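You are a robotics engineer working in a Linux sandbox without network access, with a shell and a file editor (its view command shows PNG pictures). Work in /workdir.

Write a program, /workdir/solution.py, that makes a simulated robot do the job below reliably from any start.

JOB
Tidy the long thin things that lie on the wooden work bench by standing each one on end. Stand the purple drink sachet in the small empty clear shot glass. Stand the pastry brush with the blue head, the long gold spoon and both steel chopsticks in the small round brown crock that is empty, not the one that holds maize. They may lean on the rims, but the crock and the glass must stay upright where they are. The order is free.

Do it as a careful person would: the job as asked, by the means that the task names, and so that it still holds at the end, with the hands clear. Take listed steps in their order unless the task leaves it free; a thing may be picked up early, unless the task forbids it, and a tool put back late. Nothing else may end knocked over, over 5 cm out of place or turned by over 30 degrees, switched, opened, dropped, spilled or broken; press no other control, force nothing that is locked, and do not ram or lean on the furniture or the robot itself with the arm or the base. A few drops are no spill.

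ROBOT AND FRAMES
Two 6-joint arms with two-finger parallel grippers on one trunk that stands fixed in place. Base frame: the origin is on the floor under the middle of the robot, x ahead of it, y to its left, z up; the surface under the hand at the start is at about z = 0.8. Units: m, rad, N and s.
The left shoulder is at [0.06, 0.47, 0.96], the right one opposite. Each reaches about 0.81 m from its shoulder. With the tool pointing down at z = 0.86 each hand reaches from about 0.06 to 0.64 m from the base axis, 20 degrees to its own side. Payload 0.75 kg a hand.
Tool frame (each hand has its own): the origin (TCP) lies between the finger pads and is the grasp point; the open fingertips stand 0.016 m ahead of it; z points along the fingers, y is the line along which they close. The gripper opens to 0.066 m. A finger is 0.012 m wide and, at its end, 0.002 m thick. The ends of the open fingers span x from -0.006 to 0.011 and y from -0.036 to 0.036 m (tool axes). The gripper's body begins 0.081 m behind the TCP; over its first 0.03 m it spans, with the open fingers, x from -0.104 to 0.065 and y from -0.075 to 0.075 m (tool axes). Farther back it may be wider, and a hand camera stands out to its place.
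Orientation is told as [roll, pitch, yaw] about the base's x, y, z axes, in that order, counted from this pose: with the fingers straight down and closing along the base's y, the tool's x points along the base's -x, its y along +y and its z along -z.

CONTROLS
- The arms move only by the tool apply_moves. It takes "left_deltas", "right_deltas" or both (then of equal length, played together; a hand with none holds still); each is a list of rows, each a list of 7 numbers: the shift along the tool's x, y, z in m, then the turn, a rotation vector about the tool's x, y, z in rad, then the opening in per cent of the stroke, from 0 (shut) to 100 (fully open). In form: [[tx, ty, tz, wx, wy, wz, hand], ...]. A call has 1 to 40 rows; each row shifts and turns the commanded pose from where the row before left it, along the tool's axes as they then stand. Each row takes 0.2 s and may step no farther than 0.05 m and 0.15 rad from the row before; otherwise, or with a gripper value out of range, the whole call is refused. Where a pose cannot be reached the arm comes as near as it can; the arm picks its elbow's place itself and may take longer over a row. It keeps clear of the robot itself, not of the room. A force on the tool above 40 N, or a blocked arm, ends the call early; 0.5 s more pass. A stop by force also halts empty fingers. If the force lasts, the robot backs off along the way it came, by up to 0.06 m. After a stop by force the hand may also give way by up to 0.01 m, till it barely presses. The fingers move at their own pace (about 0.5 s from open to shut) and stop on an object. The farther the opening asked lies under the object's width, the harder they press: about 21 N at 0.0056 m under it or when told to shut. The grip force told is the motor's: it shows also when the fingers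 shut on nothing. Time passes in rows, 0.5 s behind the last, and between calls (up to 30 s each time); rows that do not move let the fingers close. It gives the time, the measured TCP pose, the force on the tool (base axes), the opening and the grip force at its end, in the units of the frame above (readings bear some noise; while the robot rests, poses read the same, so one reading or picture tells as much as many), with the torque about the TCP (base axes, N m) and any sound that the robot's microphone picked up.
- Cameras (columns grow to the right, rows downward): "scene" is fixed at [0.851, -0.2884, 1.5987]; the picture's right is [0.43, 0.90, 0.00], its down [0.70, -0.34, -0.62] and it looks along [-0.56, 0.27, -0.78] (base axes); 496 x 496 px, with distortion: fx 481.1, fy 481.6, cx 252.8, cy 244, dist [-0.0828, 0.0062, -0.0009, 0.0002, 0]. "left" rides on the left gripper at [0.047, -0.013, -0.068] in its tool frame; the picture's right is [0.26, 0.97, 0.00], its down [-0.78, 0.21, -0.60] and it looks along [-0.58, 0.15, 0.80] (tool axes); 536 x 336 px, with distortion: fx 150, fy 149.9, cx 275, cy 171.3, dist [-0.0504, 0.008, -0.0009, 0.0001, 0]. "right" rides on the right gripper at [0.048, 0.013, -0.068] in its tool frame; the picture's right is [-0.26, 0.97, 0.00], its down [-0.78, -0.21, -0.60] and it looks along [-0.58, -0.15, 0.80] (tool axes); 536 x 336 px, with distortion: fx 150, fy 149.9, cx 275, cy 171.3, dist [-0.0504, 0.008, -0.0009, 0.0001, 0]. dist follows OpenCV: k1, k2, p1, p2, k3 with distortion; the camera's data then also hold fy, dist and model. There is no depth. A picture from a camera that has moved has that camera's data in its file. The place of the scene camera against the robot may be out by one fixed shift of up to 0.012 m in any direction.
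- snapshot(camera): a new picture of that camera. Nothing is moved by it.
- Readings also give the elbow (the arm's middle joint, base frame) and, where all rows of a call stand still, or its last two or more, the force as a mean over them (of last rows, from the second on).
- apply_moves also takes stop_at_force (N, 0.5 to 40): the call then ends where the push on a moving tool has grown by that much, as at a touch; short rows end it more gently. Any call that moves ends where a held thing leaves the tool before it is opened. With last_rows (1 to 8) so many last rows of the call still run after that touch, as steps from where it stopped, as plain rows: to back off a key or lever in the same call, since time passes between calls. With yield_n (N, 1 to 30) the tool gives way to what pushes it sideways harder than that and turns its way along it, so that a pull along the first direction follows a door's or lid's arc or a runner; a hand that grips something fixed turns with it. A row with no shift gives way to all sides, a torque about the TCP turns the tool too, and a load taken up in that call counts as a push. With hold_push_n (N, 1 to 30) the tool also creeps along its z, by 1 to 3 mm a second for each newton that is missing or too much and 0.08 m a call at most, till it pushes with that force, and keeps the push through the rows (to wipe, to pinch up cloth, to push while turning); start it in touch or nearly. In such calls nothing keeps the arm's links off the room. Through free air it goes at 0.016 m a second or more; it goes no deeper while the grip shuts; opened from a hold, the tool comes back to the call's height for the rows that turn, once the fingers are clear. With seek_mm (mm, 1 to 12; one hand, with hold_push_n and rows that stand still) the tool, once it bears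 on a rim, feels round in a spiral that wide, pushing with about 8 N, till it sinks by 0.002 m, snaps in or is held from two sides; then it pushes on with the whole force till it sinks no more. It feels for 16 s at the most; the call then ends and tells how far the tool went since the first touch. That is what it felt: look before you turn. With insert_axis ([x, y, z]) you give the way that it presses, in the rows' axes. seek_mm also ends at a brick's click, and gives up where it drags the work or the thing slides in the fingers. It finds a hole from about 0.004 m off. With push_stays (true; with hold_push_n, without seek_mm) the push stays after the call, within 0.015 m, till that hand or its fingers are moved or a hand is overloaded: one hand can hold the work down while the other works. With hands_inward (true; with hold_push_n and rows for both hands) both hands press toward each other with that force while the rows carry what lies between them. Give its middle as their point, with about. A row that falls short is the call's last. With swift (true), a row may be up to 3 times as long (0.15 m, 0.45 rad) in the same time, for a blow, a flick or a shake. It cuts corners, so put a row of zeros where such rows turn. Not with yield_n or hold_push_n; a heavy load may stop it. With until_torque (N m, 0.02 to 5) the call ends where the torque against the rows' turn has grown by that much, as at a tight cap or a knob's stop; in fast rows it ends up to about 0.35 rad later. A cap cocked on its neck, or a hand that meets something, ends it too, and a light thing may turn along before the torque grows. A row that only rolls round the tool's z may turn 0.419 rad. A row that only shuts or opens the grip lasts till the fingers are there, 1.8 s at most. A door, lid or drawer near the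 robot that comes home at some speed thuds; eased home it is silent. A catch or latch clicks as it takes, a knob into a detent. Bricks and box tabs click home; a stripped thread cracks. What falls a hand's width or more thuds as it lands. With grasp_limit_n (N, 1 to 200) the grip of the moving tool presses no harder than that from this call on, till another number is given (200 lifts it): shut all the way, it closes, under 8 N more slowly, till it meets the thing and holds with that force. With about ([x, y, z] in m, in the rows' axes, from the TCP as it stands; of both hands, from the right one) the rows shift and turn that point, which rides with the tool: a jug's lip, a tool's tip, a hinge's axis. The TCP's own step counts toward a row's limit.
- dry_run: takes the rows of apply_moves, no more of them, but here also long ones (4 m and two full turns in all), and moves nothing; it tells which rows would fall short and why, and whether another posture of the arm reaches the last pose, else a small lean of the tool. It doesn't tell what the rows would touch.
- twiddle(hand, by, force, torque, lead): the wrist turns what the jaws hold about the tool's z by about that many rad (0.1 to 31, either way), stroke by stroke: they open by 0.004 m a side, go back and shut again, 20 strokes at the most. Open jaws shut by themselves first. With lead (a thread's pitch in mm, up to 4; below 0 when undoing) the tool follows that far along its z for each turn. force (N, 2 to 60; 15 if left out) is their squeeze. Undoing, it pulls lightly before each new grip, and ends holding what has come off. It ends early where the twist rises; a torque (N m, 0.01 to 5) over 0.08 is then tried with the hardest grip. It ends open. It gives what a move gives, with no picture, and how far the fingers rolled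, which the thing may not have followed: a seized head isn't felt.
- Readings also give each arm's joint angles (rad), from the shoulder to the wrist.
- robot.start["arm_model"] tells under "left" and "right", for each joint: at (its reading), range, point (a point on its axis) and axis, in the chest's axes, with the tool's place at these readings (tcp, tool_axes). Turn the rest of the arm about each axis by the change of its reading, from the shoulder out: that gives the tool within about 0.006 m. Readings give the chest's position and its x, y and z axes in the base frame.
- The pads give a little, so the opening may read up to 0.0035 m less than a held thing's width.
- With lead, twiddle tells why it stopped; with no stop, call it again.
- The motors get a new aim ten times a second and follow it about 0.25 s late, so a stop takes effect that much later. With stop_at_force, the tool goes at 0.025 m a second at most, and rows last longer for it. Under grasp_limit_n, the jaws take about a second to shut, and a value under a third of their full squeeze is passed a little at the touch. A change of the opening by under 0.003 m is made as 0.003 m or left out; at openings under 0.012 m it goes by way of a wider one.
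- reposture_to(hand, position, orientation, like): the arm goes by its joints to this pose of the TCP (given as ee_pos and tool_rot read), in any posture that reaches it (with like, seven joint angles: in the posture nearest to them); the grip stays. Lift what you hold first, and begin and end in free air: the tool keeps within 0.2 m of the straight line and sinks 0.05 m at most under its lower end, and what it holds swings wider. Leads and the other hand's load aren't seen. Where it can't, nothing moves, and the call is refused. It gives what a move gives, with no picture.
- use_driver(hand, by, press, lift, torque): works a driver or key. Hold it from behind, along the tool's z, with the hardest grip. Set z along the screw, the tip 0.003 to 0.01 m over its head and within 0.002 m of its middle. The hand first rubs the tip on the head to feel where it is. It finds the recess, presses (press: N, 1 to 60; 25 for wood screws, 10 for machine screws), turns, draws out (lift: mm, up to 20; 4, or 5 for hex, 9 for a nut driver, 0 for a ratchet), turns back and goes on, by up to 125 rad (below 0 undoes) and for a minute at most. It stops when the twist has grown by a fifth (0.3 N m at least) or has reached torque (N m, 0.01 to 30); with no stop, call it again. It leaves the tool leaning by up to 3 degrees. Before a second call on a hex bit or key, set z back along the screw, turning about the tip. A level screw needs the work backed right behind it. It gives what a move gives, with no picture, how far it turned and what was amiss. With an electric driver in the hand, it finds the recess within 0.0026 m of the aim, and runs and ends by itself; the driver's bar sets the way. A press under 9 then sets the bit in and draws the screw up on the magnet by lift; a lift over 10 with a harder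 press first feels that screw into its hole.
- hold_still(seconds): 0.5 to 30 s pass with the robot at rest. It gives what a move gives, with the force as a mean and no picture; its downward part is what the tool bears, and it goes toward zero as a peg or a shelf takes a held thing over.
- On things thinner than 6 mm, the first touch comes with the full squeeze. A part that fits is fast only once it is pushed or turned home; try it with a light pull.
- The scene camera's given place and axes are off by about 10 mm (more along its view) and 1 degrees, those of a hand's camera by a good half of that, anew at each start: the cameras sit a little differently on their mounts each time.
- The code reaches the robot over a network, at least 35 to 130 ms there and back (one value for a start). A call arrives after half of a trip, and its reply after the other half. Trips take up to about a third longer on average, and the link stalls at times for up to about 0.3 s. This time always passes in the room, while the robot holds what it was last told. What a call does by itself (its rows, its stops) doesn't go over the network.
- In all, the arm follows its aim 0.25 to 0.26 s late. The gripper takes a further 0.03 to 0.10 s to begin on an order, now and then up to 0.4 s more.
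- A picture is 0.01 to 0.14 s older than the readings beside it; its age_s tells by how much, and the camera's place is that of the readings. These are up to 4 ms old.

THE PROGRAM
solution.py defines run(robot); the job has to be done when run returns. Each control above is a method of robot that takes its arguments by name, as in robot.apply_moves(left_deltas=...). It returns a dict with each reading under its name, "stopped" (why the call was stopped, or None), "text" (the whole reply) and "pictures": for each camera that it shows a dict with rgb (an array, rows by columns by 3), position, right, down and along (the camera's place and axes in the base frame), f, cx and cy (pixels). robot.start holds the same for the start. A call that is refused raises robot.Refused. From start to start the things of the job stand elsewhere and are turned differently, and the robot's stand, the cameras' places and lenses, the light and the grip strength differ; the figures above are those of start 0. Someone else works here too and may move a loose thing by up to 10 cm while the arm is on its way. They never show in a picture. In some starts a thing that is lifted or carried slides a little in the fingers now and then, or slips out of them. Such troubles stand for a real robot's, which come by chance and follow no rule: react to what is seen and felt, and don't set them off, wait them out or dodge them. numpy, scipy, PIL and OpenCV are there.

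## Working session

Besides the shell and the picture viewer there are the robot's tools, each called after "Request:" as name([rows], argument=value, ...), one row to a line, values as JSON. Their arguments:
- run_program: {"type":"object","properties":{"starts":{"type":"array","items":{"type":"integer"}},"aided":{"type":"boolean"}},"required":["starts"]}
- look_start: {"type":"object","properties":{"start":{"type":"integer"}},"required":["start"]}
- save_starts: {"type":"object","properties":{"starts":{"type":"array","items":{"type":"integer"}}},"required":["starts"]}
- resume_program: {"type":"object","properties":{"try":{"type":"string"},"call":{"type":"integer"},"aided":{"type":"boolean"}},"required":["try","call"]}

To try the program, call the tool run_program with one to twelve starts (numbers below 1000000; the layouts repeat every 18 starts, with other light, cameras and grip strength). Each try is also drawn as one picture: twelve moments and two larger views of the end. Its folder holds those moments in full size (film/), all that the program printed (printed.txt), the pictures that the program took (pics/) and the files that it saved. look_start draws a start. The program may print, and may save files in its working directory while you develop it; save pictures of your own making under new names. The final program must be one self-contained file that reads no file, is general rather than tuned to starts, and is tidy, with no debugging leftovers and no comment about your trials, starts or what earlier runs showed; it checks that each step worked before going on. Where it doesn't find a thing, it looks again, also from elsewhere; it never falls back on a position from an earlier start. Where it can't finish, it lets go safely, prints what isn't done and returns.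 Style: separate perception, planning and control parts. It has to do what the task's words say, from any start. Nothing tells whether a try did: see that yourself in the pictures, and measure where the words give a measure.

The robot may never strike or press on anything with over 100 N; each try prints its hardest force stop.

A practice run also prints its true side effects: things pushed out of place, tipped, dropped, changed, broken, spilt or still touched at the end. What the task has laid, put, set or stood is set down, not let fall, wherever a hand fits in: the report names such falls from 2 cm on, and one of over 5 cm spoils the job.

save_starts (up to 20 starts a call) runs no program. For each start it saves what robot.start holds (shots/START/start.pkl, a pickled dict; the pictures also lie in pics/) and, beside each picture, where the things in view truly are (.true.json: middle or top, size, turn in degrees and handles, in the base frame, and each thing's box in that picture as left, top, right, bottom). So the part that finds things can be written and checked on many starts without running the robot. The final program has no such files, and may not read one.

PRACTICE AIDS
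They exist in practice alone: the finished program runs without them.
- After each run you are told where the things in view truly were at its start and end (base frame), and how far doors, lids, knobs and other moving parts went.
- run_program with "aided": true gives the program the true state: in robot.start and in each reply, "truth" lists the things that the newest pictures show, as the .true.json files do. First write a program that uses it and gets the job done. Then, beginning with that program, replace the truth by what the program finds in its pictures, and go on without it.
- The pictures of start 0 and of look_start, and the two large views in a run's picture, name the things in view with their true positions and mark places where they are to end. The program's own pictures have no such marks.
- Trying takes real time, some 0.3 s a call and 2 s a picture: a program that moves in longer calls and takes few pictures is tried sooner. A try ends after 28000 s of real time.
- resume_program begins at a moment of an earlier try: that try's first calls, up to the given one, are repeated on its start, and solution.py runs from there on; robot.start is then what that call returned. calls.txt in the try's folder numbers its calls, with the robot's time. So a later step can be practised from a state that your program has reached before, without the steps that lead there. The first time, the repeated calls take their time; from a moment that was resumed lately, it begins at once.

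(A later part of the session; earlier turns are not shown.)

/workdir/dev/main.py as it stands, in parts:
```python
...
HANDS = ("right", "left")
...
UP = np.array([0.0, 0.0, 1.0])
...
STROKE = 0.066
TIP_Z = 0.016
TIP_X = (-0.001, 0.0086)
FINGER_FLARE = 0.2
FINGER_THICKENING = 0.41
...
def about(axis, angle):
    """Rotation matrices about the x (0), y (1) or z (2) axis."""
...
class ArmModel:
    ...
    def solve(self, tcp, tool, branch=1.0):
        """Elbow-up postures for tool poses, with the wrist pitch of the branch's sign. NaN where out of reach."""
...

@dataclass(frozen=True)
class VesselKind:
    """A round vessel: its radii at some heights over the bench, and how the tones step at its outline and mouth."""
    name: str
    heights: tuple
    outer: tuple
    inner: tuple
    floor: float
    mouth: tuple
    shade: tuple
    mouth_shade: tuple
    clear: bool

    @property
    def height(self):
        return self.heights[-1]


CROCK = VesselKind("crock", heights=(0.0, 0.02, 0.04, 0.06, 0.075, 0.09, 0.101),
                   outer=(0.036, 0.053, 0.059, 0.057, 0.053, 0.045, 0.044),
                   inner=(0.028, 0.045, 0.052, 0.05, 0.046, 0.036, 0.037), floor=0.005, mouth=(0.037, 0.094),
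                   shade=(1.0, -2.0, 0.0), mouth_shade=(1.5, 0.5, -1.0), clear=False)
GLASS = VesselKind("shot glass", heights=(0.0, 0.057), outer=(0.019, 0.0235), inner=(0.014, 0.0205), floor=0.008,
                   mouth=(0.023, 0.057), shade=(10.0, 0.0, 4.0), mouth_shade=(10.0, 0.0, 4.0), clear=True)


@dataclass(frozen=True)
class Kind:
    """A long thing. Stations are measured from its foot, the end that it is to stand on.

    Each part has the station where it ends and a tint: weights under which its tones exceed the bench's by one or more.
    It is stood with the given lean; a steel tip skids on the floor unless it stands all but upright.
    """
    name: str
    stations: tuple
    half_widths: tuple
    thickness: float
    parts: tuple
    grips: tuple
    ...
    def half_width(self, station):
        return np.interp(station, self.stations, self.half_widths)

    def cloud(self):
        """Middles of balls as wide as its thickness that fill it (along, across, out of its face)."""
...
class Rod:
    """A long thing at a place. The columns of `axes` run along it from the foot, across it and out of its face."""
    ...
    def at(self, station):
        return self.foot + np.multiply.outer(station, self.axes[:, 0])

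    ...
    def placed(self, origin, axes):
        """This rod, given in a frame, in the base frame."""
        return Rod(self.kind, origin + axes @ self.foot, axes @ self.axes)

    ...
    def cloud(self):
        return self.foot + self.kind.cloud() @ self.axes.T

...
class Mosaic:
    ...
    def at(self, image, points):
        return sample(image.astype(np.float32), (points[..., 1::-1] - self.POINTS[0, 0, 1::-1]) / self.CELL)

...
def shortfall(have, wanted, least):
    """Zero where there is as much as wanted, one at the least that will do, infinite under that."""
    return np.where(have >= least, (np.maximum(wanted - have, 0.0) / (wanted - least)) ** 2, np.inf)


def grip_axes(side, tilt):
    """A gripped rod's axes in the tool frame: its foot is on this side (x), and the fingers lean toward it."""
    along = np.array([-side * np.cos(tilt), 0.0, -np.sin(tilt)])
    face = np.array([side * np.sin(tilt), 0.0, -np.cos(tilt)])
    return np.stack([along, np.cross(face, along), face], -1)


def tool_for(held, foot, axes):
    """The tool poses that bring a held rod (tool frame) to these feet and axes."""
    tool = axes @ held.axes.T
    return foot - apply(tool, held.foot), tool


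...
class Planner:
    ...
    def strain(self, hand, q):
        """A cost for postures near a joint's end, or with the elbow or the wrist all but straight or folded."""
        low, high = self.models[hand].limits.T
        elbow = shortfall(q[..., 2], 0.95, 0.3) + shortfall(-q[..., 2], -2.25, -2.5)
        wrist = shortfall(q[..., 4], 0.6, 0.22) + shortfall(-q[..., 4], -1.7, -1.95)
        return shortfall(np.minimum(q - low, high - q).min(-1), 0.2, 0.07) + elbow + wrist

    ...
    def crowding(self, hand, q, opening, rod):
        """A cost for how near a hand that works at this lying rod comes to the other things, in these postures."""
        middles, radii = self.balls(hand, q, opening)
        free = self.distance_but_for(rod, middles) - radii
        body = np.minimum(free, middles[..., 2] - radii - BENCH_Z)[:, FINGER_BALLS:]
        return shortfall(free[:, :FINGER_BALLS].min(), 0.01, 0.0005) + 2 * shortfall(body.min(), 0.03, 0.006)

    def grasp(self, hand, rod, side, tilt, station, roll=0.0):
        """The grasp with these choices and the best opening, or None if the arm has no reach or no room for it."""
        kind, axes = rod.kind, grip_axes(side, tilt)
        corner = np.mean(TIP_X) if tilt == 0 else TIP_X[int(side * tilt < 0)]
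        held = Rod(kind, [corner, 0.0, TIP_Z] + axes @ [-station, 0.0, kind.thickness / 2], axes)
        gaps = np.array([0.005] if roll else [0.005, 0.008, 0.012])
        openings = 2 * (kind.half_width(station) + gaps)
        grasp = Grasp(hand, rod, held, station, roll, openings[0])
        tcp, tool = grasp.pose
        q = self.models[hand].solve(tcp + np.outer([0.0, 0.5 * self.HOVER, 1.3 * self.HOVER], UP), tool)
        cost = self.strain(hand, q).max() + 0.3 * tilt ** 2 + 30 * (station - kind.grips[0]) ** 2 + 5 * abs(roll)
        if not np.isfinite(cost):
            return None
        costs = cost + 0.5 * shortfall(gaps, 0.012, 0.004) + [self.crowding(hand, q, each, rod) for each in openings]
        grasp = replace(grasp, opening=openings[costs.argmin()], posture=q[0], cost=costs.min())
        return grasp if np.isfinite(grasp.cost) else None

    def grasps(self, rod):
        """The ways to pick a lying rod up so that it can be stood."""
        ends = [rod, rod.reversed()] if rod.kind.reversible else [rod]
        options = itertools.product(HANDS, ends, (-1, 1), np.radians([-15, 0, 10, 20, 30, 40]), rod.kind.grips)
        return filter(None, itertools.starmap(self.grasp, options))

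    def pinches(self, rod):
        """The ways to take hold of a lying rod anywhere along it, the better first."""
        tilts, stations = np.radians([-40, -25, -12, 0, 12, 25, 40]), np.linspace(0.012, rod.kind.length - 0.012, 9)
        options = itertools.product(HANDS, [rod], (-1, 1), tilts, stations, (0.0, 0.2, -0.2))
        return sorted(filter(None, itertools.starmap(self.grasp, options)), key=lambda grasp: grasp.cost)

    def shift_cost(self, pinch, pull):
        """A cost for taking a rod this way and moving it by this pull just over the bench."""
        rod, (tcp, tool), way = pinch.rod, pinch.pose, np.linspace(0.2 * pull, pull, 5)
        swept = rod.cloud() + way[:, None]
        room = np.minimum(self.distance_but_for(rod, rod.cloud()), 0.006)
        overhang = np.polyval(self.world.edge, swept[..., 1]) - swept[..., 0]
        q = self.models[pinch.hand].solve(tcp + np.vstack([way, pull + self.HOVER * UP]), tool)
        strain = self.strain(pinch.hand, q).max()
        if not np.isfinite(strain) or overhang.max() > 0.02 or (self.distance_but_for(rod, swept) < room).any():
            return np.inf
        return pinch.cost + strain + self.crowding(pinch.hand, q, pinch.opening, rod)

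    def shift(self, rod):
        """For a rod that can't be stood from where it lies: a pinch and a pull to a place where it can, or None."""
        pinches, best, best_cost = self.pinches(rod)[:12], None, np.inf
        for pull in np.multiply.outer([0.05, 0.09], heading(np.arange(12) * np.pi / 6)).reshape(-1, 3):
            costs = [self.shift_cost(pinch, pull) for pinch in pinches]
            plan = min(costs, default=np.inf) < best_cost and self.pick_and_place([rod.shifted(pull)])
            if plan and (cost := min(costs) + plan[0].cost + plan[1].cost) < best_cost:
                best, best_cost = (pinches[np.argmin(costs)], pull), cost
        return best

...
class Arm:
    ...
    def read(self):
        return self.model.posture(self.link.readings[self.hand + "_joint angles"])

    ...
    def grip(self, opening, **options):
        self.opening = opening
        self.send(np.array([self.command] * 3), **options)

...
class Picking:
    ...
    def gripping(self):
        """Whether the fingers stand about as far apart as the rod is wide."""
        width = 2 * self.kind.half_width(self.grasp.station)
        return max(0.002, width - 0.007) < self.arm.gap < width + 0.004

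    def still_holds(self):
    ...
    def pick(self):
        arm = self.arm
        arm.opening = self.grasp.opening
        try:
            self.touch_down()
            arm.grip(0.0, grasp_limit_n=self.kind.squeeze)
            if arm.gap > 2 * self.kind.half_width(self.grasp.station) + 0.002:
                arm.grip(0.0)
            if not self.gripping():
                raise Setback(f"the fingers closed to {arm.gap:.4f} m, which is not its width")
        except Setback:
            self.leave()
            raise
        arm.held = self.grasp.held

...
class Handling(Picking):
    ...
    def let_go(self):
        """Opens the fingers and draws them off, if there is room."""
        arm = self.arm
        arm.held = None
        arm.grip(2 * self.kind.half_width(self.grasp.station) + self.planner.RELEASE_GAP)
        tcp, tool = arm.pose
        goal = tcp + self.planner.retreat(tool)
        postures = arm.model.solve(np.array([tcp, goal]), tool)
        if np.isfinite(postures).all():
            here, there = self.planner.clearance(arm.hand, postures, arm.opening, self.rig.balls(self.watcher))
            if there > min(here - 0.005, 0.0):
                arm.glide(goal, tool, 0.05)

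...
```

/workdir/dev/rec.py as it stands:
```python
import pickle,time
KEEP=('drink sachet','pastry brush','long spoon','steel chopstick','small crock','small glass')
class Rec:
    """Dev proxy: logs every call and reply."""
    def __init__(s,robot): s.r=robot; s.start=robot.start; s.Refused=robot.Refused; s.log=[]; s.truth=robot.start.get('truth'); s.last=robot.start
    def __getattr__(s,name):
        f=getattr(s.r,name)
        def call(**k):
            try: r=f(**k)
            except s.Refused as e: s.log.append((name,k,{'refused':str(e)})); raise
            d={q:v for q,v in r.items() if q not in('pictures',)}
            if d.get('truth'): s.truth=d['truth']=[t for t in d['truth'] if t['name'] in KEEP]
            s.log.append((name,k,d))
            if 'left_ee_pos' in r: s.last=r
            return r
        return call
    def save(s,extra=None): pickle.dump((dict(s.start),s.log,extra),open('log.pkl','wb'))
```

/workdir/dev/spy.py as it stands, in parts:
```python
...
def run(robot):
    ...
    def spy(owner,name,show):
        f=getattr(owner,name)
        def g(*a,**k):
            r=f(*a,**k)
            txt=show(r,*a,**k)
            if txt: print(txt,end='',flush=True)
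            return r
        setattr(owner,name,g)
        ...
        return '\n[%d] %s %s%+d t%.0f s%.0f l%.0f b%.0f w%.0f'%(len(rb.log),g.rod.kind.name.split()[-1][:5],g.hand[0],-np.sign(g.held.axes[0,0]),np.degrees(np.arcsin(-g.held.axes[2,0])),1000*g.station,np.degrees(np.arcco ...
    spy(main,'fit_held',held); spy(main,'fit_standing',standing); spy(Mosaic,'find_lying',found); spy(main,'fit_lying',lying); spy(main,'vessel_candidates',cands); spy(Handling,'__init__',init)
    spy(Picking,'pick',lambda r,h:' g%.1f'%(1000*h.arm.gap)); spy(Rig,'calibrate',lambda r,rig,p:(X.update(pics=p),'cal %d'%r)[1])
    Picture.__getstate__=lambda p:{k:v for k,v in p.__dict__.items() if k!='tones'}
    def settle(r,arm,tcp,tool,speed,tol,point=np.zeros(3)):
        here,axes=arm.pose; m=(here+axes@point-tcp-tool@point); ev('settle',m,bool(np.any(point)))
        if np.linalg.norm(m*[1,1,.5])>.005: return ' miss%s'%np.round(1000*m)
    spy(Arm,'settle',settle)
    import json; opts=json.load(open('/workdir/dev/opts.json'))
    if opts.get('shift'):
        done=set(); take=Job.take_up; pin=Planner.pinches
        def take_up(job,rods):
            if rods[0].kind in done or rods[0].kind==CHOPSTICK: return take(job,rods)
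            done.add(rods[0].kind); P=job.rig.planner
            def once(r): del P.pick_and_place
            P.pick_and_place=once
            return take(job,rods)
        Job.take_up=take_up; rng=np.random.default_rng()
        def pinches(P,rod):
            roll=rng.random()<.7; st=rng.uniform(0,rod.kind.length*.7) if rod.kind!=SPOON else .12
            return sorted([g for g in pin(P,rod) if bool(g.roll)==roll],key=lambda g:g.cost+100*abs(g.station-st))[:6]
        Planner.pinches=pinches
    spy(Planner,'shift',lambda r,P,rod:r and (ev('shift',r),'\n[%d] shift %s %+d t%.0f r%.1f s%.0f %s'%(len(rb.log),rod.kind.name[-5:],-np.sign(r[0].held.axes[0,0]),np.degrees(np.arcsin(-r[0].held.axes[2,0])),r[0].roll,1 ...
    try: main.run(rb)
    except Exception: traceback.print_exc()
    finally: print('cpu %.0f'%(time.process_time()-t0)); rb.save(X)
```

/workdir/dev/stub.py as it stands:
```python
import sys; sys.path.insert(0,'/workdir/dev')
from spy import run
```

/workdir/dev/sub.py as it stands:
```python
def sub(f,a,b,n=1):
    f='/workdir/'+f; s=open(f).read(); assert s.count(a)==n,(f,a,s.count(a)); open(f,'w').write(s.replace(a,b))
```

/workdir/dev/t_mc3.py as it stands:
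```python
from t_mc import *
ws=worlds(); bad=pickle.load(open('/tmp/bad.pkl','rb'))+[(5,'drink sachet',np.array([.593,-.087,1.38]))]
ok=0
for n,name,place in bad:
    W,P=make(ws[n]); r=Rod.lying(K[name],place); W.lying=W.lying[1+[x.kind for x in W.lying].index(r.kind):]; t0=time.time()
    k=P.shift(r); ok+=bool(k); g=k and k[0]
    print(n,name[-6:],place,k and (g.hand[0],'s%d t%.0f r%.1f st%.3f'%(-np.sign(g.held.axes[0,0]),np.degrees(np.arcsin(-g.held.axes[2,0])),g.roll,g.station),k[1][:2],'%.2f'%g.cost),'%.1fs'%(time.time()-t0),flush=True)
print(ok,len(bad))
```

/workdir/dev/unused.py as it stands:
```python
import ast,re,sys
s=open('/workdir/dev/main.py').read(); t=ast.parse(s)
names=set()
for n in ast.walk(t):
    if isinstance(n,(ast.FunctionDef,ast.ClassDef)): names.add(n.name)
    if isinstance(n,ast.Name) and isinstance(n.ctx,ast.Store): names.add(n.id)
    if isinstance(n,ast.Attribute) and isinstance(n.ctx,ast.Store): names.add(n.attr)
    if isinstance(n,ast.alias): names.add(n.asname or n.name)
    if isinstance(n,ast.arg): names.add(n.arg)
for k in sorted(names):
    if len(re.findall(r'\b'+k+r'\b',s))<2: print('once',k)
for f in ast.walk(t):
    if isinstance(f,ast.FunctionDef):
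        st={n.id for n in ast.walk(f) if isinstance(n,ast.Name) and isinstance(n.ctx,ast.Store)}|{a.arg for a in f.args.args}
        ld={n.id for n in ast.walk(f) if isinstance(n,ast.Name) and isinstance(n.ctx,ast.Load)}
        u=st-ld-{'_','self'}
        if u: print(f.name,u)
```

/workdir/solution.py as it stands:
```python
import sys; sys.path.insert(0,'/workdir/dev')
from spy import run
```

```bash
cd /workdir; cp dev/solution_013.py solution.py; cat > /tmp/e.py <<'E'
import sys; sys.path.insert(0,'/workdir/dev')
from sub import sub
f='src/p5_plan.py'
s=open('/workdir/'+f).read()
a=s.index('@dataclass\nclass Grasp'); b=s.index('@dataclass\nclass Placement')
s=s[:a]+'''@dataclass
class Grasp:
    """A way to take a lying rod, which is `held` in the tool frame.

    In a tight spot the hand may lean to the rod's side by `roll`, and straddle it at a slant of `skew`.
    """
    hand: str
    rod: Rod
    held: Rod
    station: float
    roll: float
    skew: float
    play: float = 0.005
    posture: np.ndarray = None
    cost: float = 0.0

    @property
    def width(self):
        return 2 * self.rod.kind.half_width(self.station)

    @property
    def span(self):
        """How far apart the fingers are as they meet the rod."""
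        return self.width / np.cos(self.skew) + FINGER_WIDTH * abs(np.tan(self.skew))

    @property
    def opening(self):
        return self.span + 2 * self.play

    @property
    def pose(self):
        """The tool's pose as the fingertips meet the bench."""
        axes = self.rod.axes @ about(2, self.skew) @ about(0, self.roll)
        between = self.rod.at(self.station) + self.opening / 2 * abs(np.sin(self.roll)) * UP
        return tool_for(self.held, between - self.station * axes[:, 0], axes)


'''+s[b:]
a=s.index('    def grasp(self'); b=s.index('    def grasps(self')
s=s[:a]+'''    def grasp(self, hand, rod, side, tilt, station, roll=0.0, skew=0.0):
        """The grasp with these choices and the best opening, or None if the arm has no reach or no room for it."""
        kind, axes = rod.kind, grip_axes(side, tilt)
        corner = np.mean(TIP_X) if tilt == 0 else TIP_X[int(side * tilt < 0)]
        held = Rod(kind, [corner, 0.0, TIP_Z] + axes @ [-station, 0.0, kind.thickness / 2], axes)
        grasp = Grasp(hand, rod, held, station, roll, skew)
        tcp, tool = grasp.pose
        q = self.models[hand].solve(tcp + np.outer([0.0, 0.5 * self.HOVER, 1.3 * self.HOVER], UP), tool)
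        cost = 0.3 * tilt ** 2 + 30 * (station - kind.grips[0]) ** 2 + 5 * abs(roll) + 2 * abs(skew)
        cost += self.strain(hand, q).max()
        if not np.isfinite(cost) or grasp.opening > STROKE:
            return None
        choices = [replace(grasp, play=play, posture=q[0]) for play in ([0.005] if roll else [0.005, 0.008, 0.012])]
        for choice in choices:
            choice.cost = cost + self.crowding(hand, q, choice.opening, rod) + shortfall(choice.play, 0.012, 0.004) / 2
        best = min(choices, key=lambda choice: choice.cost)
        return best if np.isfinite(best.cost) else None

'''+s[b:]
open('/workdir/'+f,'w').write(s)
sub(f,'stations, (0.0, 0.2, -0.2))','stations, (0, 0.2, -0.2), (0, 0.4, -0.4, 0.7, -0.7))')
sub(f,'''        options = itertools.product(HANDS, [rod], (-1, 1), tilts, stations, (0, 0.2, -0.2), (0, 0.4, -0.4, 0.7, -0.7))
''','''        rolls, skews = (0.0, 0.2, -0.2), (0.0, 0.35, -0.35, 0.7, -0.7)
        options = itertools.product(HANDS, [rod], (-1, 1), tilts, stations, rolls, skews)
''')
sub(f,'''        """A cost for taking a rod this way and moving it by this pull just over the bench."""''','''        """A cost for pinching a rod, which may turn it square to the fingers, and moving it just over the bench."""''')
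sub(f,'''        swept = rod.cloud() + way[:, None]
''','''        swept = np.linspace(rod.cloud(), pinch.held.placed(tcp, tool).cloud(), 3) + way[:, None, None]
''')
sub(f,'self.pinches(rod)[:12]','self.pinches(rod)[:40]')
sub('src/p0_head.py','FINGER_FLARE = 0.2','FINGER_WIDTH = 0.012\nFINGER_FLARE = 0.2')
f='src/p7_job.py'
sub(f,'''        width = 2 * self.kind.half_width(self.grasp.station)
        return max(0.002, width - 0.007) < self.arm.gap < width + 0.004
''','''        return max(0.002, self.grasp.width - 0.007) < self.arm.gap < self.grasp.span + 0.004
''')
sub(f,'arm.gap > 2 * self.kind.half_width(self.grasp.station) + 0.002','arm.gap > self.grasp.width + 0.002')
sub(f,'arm.grip(2 * self.kind.half_width(self.grasp.station) + self','arm.grip(self.grasp.width + self')
sub('dev/t_mc3.py',"np.array([.593,-.087,1.38]))]","np.array([x,-.087,1.35])) for x in (.593,.603,.616)]")
sub('dev/t_mc3.py',"r%.1f st","r%.1f k%.2f st"); sub('dev/t_mc3.py',"g.roll,","g.roll,g.skew,")
sub('dev/spy.py',"r%.1f s","r%.1f k%.2f s"); sub('dev/spy.py',"r[0].roll,","r[0].roll,r[0].skew,")
E
python /tmp/e.py; sh dev/build.sh; awk 'length($0) > 120 {print FILENAME": "FNR": "$0}' dev/main.py; python dev/unused.py; cd dev; python t_mc3.py | sed 's/array//'
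```

```text
0 sachet [ 0.561 -0.141  0.049] None 0.9s
0 sachet [ 0.507 -0.144  0.061] ('r', 's-1 t12 r0.2 k0.00 st0.050', ([-0.078, -0.045]), '3.16') 1.9s
0 sachet [ 0.545 -0.144  0.07 ] ('r', 's-1 t12 r0.2 k0.00 st0.012', ([-0.078, -0.045]), '3.21') 1.4s
0 sachet [ 0.483 -0.145  0.08 ] ('r', 's-1 t12 r0.2 k0.00 st0.062', ([-0.025, -0.043]), '2.47') 1.6s
0 sachet [ 0.509 -0.142  0.034] ('r', 's-1 t12 r0.2 k0.00 st0.050', ([-0.078, -0.045]), '3.60') 1.6s
0 sachet [ 0.5   -0.147  0.028] ('r', 's-1 t12 r0.2 k0.00 st0.050', ([-0.078, -0.045]), '2.26') 2.0s
0 sachet [ 0.552 -0.153  0.059] ('r', 's-1 t0 r0.2 k0.00 st0.012', ([-0.078, -0.045]), '2.40') 1.6s
0 sachet [ 0.499 -0.16   0.176] ('r', 's-1 t12 r0.2 k-0.35 st0.037', ([-0.043, -0.025]), '2.48') 2.1s
0 sachet [ 0.564 -0.141 -0.004] None 0.9s
1 sachet [ 0.468 -0.128  0.336] None 1.3s
1 sachet [ 0.527 -0.146  0.293] ('r', 's-1 t-25 r0.0 k0.70 st0.012', ([-0.025, -0.043]), '2.17') 2.2s
1 sachet [ 0.51  -0.139  0.318] ('r', 's1 t-25 r0.0 k0.70 st0.012', ([-0.025, -0.043]), '2.98') 2.2s
1 sachet [ 0.508 -0.13   0.3  ] ('r', 's-1 t12 r0.2 k-0.70 st0.037', ([-0.025, -0.043]), '4.45') 1.2s
1 sachet [ 0.54  -0.146  0.308] ('r', 's-1 t-25 r0.0 k0.70 st0.012', ([-0.043, -0.025]), '1.87') 2.0s
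1 sachet [ 0.486 -0.132  0.293] ('r', 's-1 t12 r0.2 k-0.35 st0.075', ([-0.025, -0.043]), '4.03') 1.1s
1 sachet [ 0.512 -0.139  0.293] ('r', 's1 t-40 r0.2 k0.70 st0.037', ([-0.025, -0.043]), '3.51') 2.2s
3 sachet [ 0.534 -0.2    2.519] ('r', 's-1 t40 r0.0 k0.35 st0.100', ([-0.043, -0.025]), '1.26') 2.7s
8 sachet [ 0.551 -0.071  2.954] ('r', 's-1 t40 r0.0 k0.35 st0.012', ([-0.025, -0.043]), '1.14') 2.0s
8 sachet [ 0.498 -0.066  3.061] ('r', 's-1 t12 r-0.2 k0.00 st0.025', ([-0.078, -0.045]), '1.80') 2.8s
8 sachet [ 0.491 -0.059  2.991] ('r', 's-1 t12 r-0.2 k0.00 st0.012', ([-0.078, -0.045]), '1.95') 2.7s
8 sachet [ 0.521 -0.066  3.057] ('r', 's-1 t25 r-0.2 k0.00 st0.012', ([-0.078, -0.045]), '1.78') 2.6s
8 sachet [ 0.492 -0.049  3.027] ('r', 's-1 t12 r-0.2 k0.00 st0.012', ([-0.045, -0.078]), '2.35') 2.5s
12  brush [ 0.513 -0.402  0.882] ('r', 's1 t-25 r0.0 k0.00 st0.103', ([-0.09,  0.  ]), '0.10') 3.0s
12  brush [ 0.528 -0.338  0.924] ('r', 's1 t-40 r0.0 k0.00 st0.057', ([-0.09,  0.  ]), '0.38') 2.8s
12  brush [ 0.509 -0.377  0.89 ] ('r', 's1 t-12 r0.0 k0.00 st0.057', ([-0.078,  0.045]), '0.22') 2.9s
12  brush [ 0.521 -0.349  0.875] ('r', 's1 t-12 r0.0 k0.00 st0.035', ([-0.078,  0.045]), '0.35') 2.7s
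12  brush [ 0.508 -0.423  0.926] ('r', 's1 t-25 r0.0 k0.00 st0.126', ([-0.09,  0.  ]), '0.06') 3.1s
12  brush [ 0.51  -0.333  0.926] ('r', 's1 t-12 r0.0 k0.00 st0.035', ([-0.09,  0.  ]), '0.35') 2.8s
12  brush [ 0.52  -0.391  0.893] ('r', 's1 t-25 r0.0 k0.00 st0.080', ([-0.09,  0.  ]), '0.16') 3.1s
12  brush [ 0.518 -0.328  0.842] ('r', 's1 t-12 r0.0 k0.00 st0.035', ([-0.09,  0.  ]), '0.35') 2.7s
14 sachet [ 0.536 -0.17   2.167] ('r', 's-1 t25 r0.0 k0.35 st0.012', ([-0.09,  0.  ]), '1.28') 2.8s
15  brush [ 0.473 -0.48  -2.326] ('r', 's1 t-12 r0.2 k0.00 st0.126', ([-0.045,  0.078]), '1.54') 2.9s
15  brush [ 0.487 -0.473 -2.4  ] ('r', 's-1 t12 r0.2 k0.00 st0.080', ([-0.045,  0.078]), '1.82') 2.8s
15  brush [ 0.491 -0.471 -2.385] ('r', 's1 t-12 r0.2 k0.00 st0.148', ([-0.045,  0.078]), '1.64') 2.7s
15  brush [ 0.441 -0.486 -2.419] ('r', 's1 t-40 r0.0 k0.35 st0.148', ([0.  , 0.09]), '1.39') 3.0s
15  spoon [ 0.534  0.38  -1.592] ('l', 's1 t-40 r0.0 k0.35 st0.176', ([-0.078, -0.045]), '1.12') 4.4s
17 sachet [ 0.556 -0.142  0.002] None 1.3s
5 sachet [ 0.593 -0.087  1.35 ] ('r', 's1 t-25 r-0.2 k-0.35 st0.025', ([-0.078,  0.045]), '2.54') 2.1s
5 sachet [ 0.603 -0.087  1.35 ] ('r', 's-1 t-25 r-0.2 k-0.35 st0.012', ([-0.09,  0.  ]), '2.98') 1.9s
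5 sachet [ 0.616 -0.087  1.35 ] ('r', 's1 t-40 r-0.2 k-0.70 st0.075', ([-0.078,  0.045]), '3.65') 1.0s
36 40
```

```bash
cd /workdir; cat > /tmp/e.py <<'E'
import sys; sys.path.insert(0,'/workdir/dev')
from sub import sub
sub('dev/spy.py','P.pick_and_place=once\n','P.pick_and_place=once; P.forced=True\n')
sub('dev/spy.py','''            roll=rng.random()<.7;''','''            if not P.__dict__.pop('forced',0): return pin(P,rod)
            skew=rng.choice([.35,.7]); roll=rng.random()<.5;''')
sub('dev/spy.py',"if bool(g.roll)==roll]","if bool(g.roll)==roll and abs(g.skew)==skew and abs(g.held.axes[2,0])>.3]")
E
python /tmp/e.py; cp dev/stub.py solution.py
```

```text
(no output)
```

Request:
run_program(starts=[293,294,298,300], aided=true)

```text
start 293: the program ran to its end; ended at 567 s after 268 calls; force stops 0; side effects: none; picture: runs/017_start293/film.png
truly, at the start (base frame, m): drink sachet middle [0.516, -0.102, 0.804], turned -105.0 degrees; shot top [0.628, 0.072, 0.808], turned -92.0 degrees; pastry brush middle [0.49, -0.256, 0.806], turned -17.0 degrees; long spoon middle [0.413, 0.423, 0.802], turned 116.0 degrees; steel chopstick middle [0.5, -0.18, 0.802], turned -180.0 degrees; steel chopstick middle [0.444, 0.271, 0.802], turned -12.0 degrees; small crock middle [0.495, 0.146, 0.851], turned -103.0 degrees; small glass middle [0.628, 0.071, 0.828], turned -92.0 degrees; soybean measuring cup middle [0.685, 0.32, 0.85], turned -90.0 degrees; rice wine bowl middle [0.68, 0.192, 0.823], turned 90.0 degrees
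truly, at the end (base frame, m): drink sachet middle [0.617, 0.056, 0.867], turned -126.0 degrees; shot top [0.626, 0.071, 0.808], turned -93.0 degrees; pastry brush middle [0.514, 0.168, 0.9], turned -112.0 degrees; crock top [0.495, 0.146, 0.805], turned -103.0 degrees; long spoon middle [0.481, 0.176, 0.9], turned -26.0 degrees; steel chopstick middle [0.463, 0.133, 0.901], turned -139.0 degrees; steel chopstick middle [0.477, 0.176, 0.9], turned -38.0 degrees
truly, parts that move: hand vacuum power button slides from 0 (shut) to 2 (open) mm: -0 at the start, -0 to -0 on the way, -0 at the end
cal 1 cr0.47/0.13 gl0.19/0.12 sa0.58 br0.48 sp0.49 ch0.76 ch0.67
[45] shift achet -1 t-25 r0.2 k-0.35 s62 [-45.  78.] A0.55 g20.1Setback with the drink sachet: it was hemmed in, and had to be laid elsewhere first.
 sa0.52
[65] sache r-1 t30 s110 l15 b-120 w180 A0.54 g19.8 H0.67,7 H0.68,7 H0.75,6 S0.71,24deg
[90] shift brush -1 t25 r-0.2 k-0.70 s80 [-50.   0.] A0.58 g27.0Setback with the pastry brush: it was hemmed in, and had to be laid elsewhere first.
 br0.48
[114] brush r+1 t0 s140 l9 b-105 w180 A0.63 g15.9 H0.67,3 H0.76,0 S0.72,12deg
[136] shift spoon -1 t-25 r0.0 k-0.35 s129 [78. 45.] A0.68 g7.2Setback with the long spoon: it was hemmed in, and had to be laid elsewhere first.
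 sp0.46
[158] spoon l+1 t0 s140 l12 b90 w180 A0.63 g7.2 H0.68,4 H0.69,4 H0.73,5 S0.76,13deg
[182] chops l-1 t10 s155 l4 b165 w160 A0.80 g4.5 H0.76,1 H0.70,3 S0.64,40deg
[205] chops r-1 t-15 s200 l4 b-150 w180 A0.70 g4.5 H0.66,1 H0.54,64 S0.60,42deg br0.14 sp0.27 ch0.30 ch0.22 ch0.23 ch0.20 sa0.16Done: each thing was seen to stand in its vessel.
cpu 138

start 294: the program ran to its end; ended at 660 s after 298 calls; force stops 0; side effects: none; picture: runs/017_start294/film.png
truly, at the start (base frame, m): drink sachet middle [0.495, -0.23, 0.804], turned -170.0 degrees; shot top [0.572, -0.056, 0.808], turned -12.0 degrees; pastry brush middle [0.409, -0.451, 0.806], turned 10.0 degrees; long spoon middle [0.317, 0.304, 0.802], turned -88.0 degrees; steel chopstick middle [0.45, -0.28, 0.802], turned -180.0 degrees; steel chopstick middle [0.478, 0.13, 0.802], turned -129.0 degrees; small crock middle [0.412, -0.071, 0.851], turned -42.0 degrees; small glass middle [0.573, -0.056, 0.828], turned -12.0 degrees; rice wine bowl middle [0.63, 0.092, 0.823], turned 90.0 degrees; soybean measuring cup middle [0.635, 0.22, 0.85], turned -90.0 degrees; steel cup middle [0.655, -0.04, 0.839], turned 90.0 degrees; stone mortar middle [0.665, -0.27, 0.843], turned 90.0 degrees; garlic clove middle [0.604, -0.425, 0.81], turned 90.0 degrees; side dish plate middle [0.62, -0.425, 0.81], turned 90.0 degrees; garlic clove middle [0.628, -0.425, 0.81], turned 90.0 degrees; tea cup middle [0.675, -0.13, 0.833], turned 90.0 degrees
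truly, at the end (base frame, m): drink sachet middle [0.578, -0.04, 0.867], turned 72.0 degrees; shot top [0.572, -0.056, 0.808], turned -12.0 degrees; pastry brush middle [0.444, -0.06, 0.905], turned -157.0 degrees; crock top [0.412, -0.071, 0.805], turned -42.0 degrees; long spoon middle [0.382, -0.051, 0.905], turned -39.0 degrees; steel chopstick middle [0.417, -0.109, 0.916], turned -61.0 degrees; steel chopstick middle [0.393, -0.041, 0.917], turned 109.0 degrees; garlic clove middle [0.604, -0.425, 0.81], turned 90.0 degrees; side dish plate middle [0.62, -0.425, 0.81], turned 90.0 degrees; garlic clove middle [0.628, -0.425, 0.81], turned 90.0 degrees
truly, parts that move: hand vacuum power button slides from 0 (shut) to 2 (open) mm: -0 at the start, -0 to -0 on the way, -0 at the end
cal 1 cr0.43/0.13 gl0.25/0.12 sa0.56 br0.44 sp0.39 ch0.69 ch0.53
[45] shift achet +1 t-25 r0.0 k0.70 s25 [-50.   0.] A0.50 g19.8Setback with the drink sachet: it was hemmed in, and had to be laid elsewhere first.
 sa0.57
[66] sache r+1 t10 s110 l15 b75 w0 A0.02Setback with the drink sachet: it no longer lies where it was seen.
 sa0.52
[76] sache r+1 t10 s110 l15 b75 w0 A0.51 g19.8 H0.47,0 H0.70,3 S0.59,21deg
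[97] shift brush +1 t-25 r0.0 k0.70 s80 [ -0. -90.] A0.59 g21.8Setback with the pastry brush: it was hemmed in, and had to be laid elsewhere first.
 br0.33 br0.38
[126] brush r-1 t10 s140 l9 b0 w20 A0.52 g15.8 H0.71,1 H0.77,1 S0.73,16deg
[149] shift spoon -1 t-25 r0.0 k0.35 s129 [ 45. -78.] A0.50 g7.0Setback with the long spoon: it was hemmed in, and had to be laid elsewhere first.
 sp0.50
[170] spoon l+1 t0 s140 l12 b150 w180 A0.71 g7.0 H0.58,5 H0.62,4 H0.58,1 S0.61,16deg
[194] chops r+1 t0 s140 l4 b-90 w160 A0.66 g4.6 H0.76,2 H0.71,2 S0.73,5deg
[216] chops l-1 t0 s155 l4 b60 w160 A0.69 g4.6 H0.64,0 miss[ 3. -5. 18.] cr0.21/0.06Setback with the steel chopstick: something is in its way down.
 ch0.69
[259] chops l-1 t-15 s185 l4 b120 w160 A0.70 g4.4 H0.68,2 H0.69,0 S0.69,5deg br0.06 sp0.16 ch0.21 sa0.11Done: each thing was seen to stand in its vessel.
cpu 129

start 298: the program ran to its end; ended at 504 s after 231 calls; force stops 0; side effects: none; picture: runs/017_start298/film.png
truly, at the start (base frame, m): drink sachet middle [0.411, -0.129, 0.804], turned -159.0 degrees; shot top [0.416, -0.019, 0.808], turned -160.0 degrees; pastry brush middle [0.375, -0.305, 0.806], turned -134.0 degrees; long spoon middle [0.471, 0.451, 0.802], turned -17.0 degrees; steel chopstick middle [0.517, -0.188, 0.802], turned 99.0 degrees; steel chopstick middle [0.459, 0.316, 0.802], turned -15.0 degrees; small glass middle [0.415, -0.019, 0.828], turned -160.0 degrees; small crock middle [0.463, 0.147, 0.851], turned -26.0 degrees; stone mortar middle [0.665, -0.17, 0.843], turned 90.0 degrees; garlic clove middle [0.604, -0.325, 0.81], turned 90.0 degrees; tea cup middle [0.675, -0.03, 0.833], turned 90.0 degrees; side dish plate middle [0.62, -0.325, 0.81],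 turned 90.0 degrees; garlic clove middle [0.628, -0.325, 0.81], turned 90.0 degrees; steel cup middle [0.655, 0.06, 0.839], turned 90.0 degrees; wooden pestle middle [0.715, -0.285, 0.895], turned 90.0 degrees; rice wine bowl middle [0.63, 0.192, 0.823], turned 90.0 degrees
truly, at the end (base frame, m): drink sachet middle [0.432, -0.014, 0.867], turned 17.0 degrees; shot top [0.416, -0.019, 0.808], turned -160.0 degrees; pastry brush middle [0.434, 0.131, 0.907], turned 31.0 degrees; crock top [0.463, 0.147, 0.805], turned -26.0 degrees; long spoon middle [0.479, 0.18, 0.907], turned -118.0 degrees; steel chopstick middle [0.494, 0.166, 0.916], turned 31.0 degrees; steel chopstick middle [0.435, 0.169, 0.917], turned -23.0 degrees
truly, parts that move: hand vacuum power button slides from 0 (shut) to 2 (open) mm: -0 at the start, -0 to -0 on the way, -0 at the end
cal 1 cr0.50/0.14 gl0.27/0.12 sa0.51 br0.41 sp0.46 ch0.69 ch0.65
[45] shift achet -1 t-25 r0.2 k0.70 s75 [ 25. -43.] A0.50 g20.5Setback with the drink sachet: it was hemmed in, and had to be laid elsewhere first.
 sa0.49
[64] sache r+1 t10 s90 l15 b15 w0 A0.52 g19.7 H0.69,10 H0.62,7 H0.66,11 S0.82,24deg
[87] shift brush -1 t-25 r0.2 k0.35 s103 [ 0. 90.] A0.55 g19.7Setback with the pastry brush: it was hemmed in, and had to be laid elsewhere first.
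 br0.39
[107] brush r+1 t10 s140 l9 b-150 w180 A0.59 g15.9 H0.69,3 H0.67,3 S0.61,12deg
[128] shift spoon -1 t-25 r-0.2 k-0.70 s129 [ 0. 90.] A0.51Setback with the long spoon: the fingers closed to 0.0000 m, which is not its width.
 sp0.47
[143] spoon l-1 t10 s170 l12 b75 w180 A0.66 g7.0 H0.61,5 H0.59,13 H0.58,14 H0.67,11 S0.70,14deg
[169] chops l-1 t10 s170 l4 b135 w160 A0.78 g4.6 H0.61,0 H0.71,0 S0.62,6deg
[192] chops r-1 t0 s200 l4 b30 w40 A0.59 g4.6 H0.83,3 H0.81,1 S0.79,7deg br0.16 sp0.23 ch0.17 sa0.09Done: each thing was seen to stand in its vessel.
cpu 108

start 300: the program ran to its end; ended at 623 s after 294 calls; force stops 0; side effects: none; picture: runs/017_start300/film.png
truly, at the start (base frame, m): drink sachet middle [0.362, -0.177, 0.804], turned -141.0 degrees; shot top [0.542, -0.181, 0.808], turned 99.0 degrees; pastry brush middle [0.474, -0.362, 0.806], turned -129.0 degrees; long spoon middle [0.438, 0.361, 0.802], turned -35.0 degrees; steel chopstick middle [0.45, -0.23, 0.802], turned -180.0 degrees; steel chopstick middle [0.46, 0.25, 0.802], turned -180.0 degrees; small crock middle [0.422, 0.025, 0.851], turned 55.0 degrees; small glass middle [0.542, -0.18, 0.828], turned 99.0 degrees; rice wine bowl middle [0.63, 0.142, 0.823], turned 90.0 degrees; stone mortar middle [0.665, -0.22, 0.843], turned 90.0 degrees; steel cup middle [0.655, 0.01, 0.839], turned 90.0 degrees; garlic clove middle [0.604, -0.375, 0.81], turned 90.0 degrees; soybean measuring cup middle [0.635, 0.27, 0.85], turned -90.0 degrees; side dish plate middle [0.62, -0.375, 0.81], turned 90.0 degrees; tea cup middle [0.675, -0.08, 0.833], turned 90.0 degrees; garlic clove middle [0.628, -0.375, 0.81], turned 90.0 degrees
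truly, at the end (base frame, m): drink sachet middle [0.557, -0.189, 0.867], turned -24.0 degrees; shot top [0.542, -0.181, 0.808], turned 99.0 degrees; pastry brush middle [0.454, 0.029, 0.908], turned -166.0 degrees; crock top [0.422, 0.025, 0.805], turned 55.0 degrees; long spoon middle [0.39, 0.044, 0.907], turned -29.0 degrees; steel chopstick middle [0.435, -0.008, 0.916], turned -88.0 degrees; steel chopstick middle [0.428, 0.06, 0.917], turned 79.0 degrees; garlic clove middle [0.604, -0.375, 0.81], turned 90.0 degrees
truly, parts that move: hand vacuum power button slides from 0 (shut) to 2 (open) mm: -0 at the start, -0 to -0 on the way, -0 at the end
cal 1 cr0.50/0.11 gl0.23/0.15 sa0.50 br0.46 sp0.49 ch0.70 ch0.68
[45] shift achet -1 t-25 r0.2 k0.70 s50 [45. 78.] A0.55 g20.5Setback with the drink sachet: it was hemmed in, and had to be laid elsewhere first.
 sa0.44
[66] sache r-1 t10 s110 l15 b-15 w0 A0.49 g19.8Setback with the drink sachet: a move was stopped (stopped in row 6 (right hand): the held thing left the tool; the commanded pose is now the measured one).
 sa0.44
[91] sache r-1 t10 s110 l15 b-15 w0 A0.50 g19.8 H0.62,2 H0.69,3 S0.59,21deg
[112] shift brush -1 t25 r-0.2 k0.70 s80 [-90.   0.] A0.51Setback with the pastry brush: the fingers closed to 0.0000 m, which is not its width.
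 br0.44
[127] shift brush +1 t-12 r0.0 k0.00 s57 [-90.   0.] A0.64 g35.0Setback with the pastry brush: it was hemmed in, and had to be laid elsewhere first.
 br0.45
[150] brush r+1 t10 s170 l9 b15 w0 A0.67 g16.5 H0.54,2 H0.65,3 S0.71,10deg
[172] shift spoon -1 t25 r0.2 k-0.35 s129 [43. 25.] A0.60 g10.0Setback with the long spoon: a move was stopped (stopped in row 2 (left hand): the held thing left the tool; the commanded pose is now the measured one).
 sp0.51
[192] spoon l+1 t0 s155 l12 b150 w180 A0.60 g7.0 H0.56,2 H0.71,2 S0.67,17deg
[219] chops l+1 t0 s140 l4 b75 w160 A0.65 g4.5 H0.64,6 H0.69,6 H0.65,6 S0.63,4deg
[246] chops r+1 t0 s140 l4 b-60 w160 A0.59 g4.7 H0.72,8 H0.70,8 H0.58,5 S0.67,7deg br0.30 br0.08 sp0.21 ch0.25 sa0.12Done: each thing was seen to stand in its vessel.
cpu 130
```

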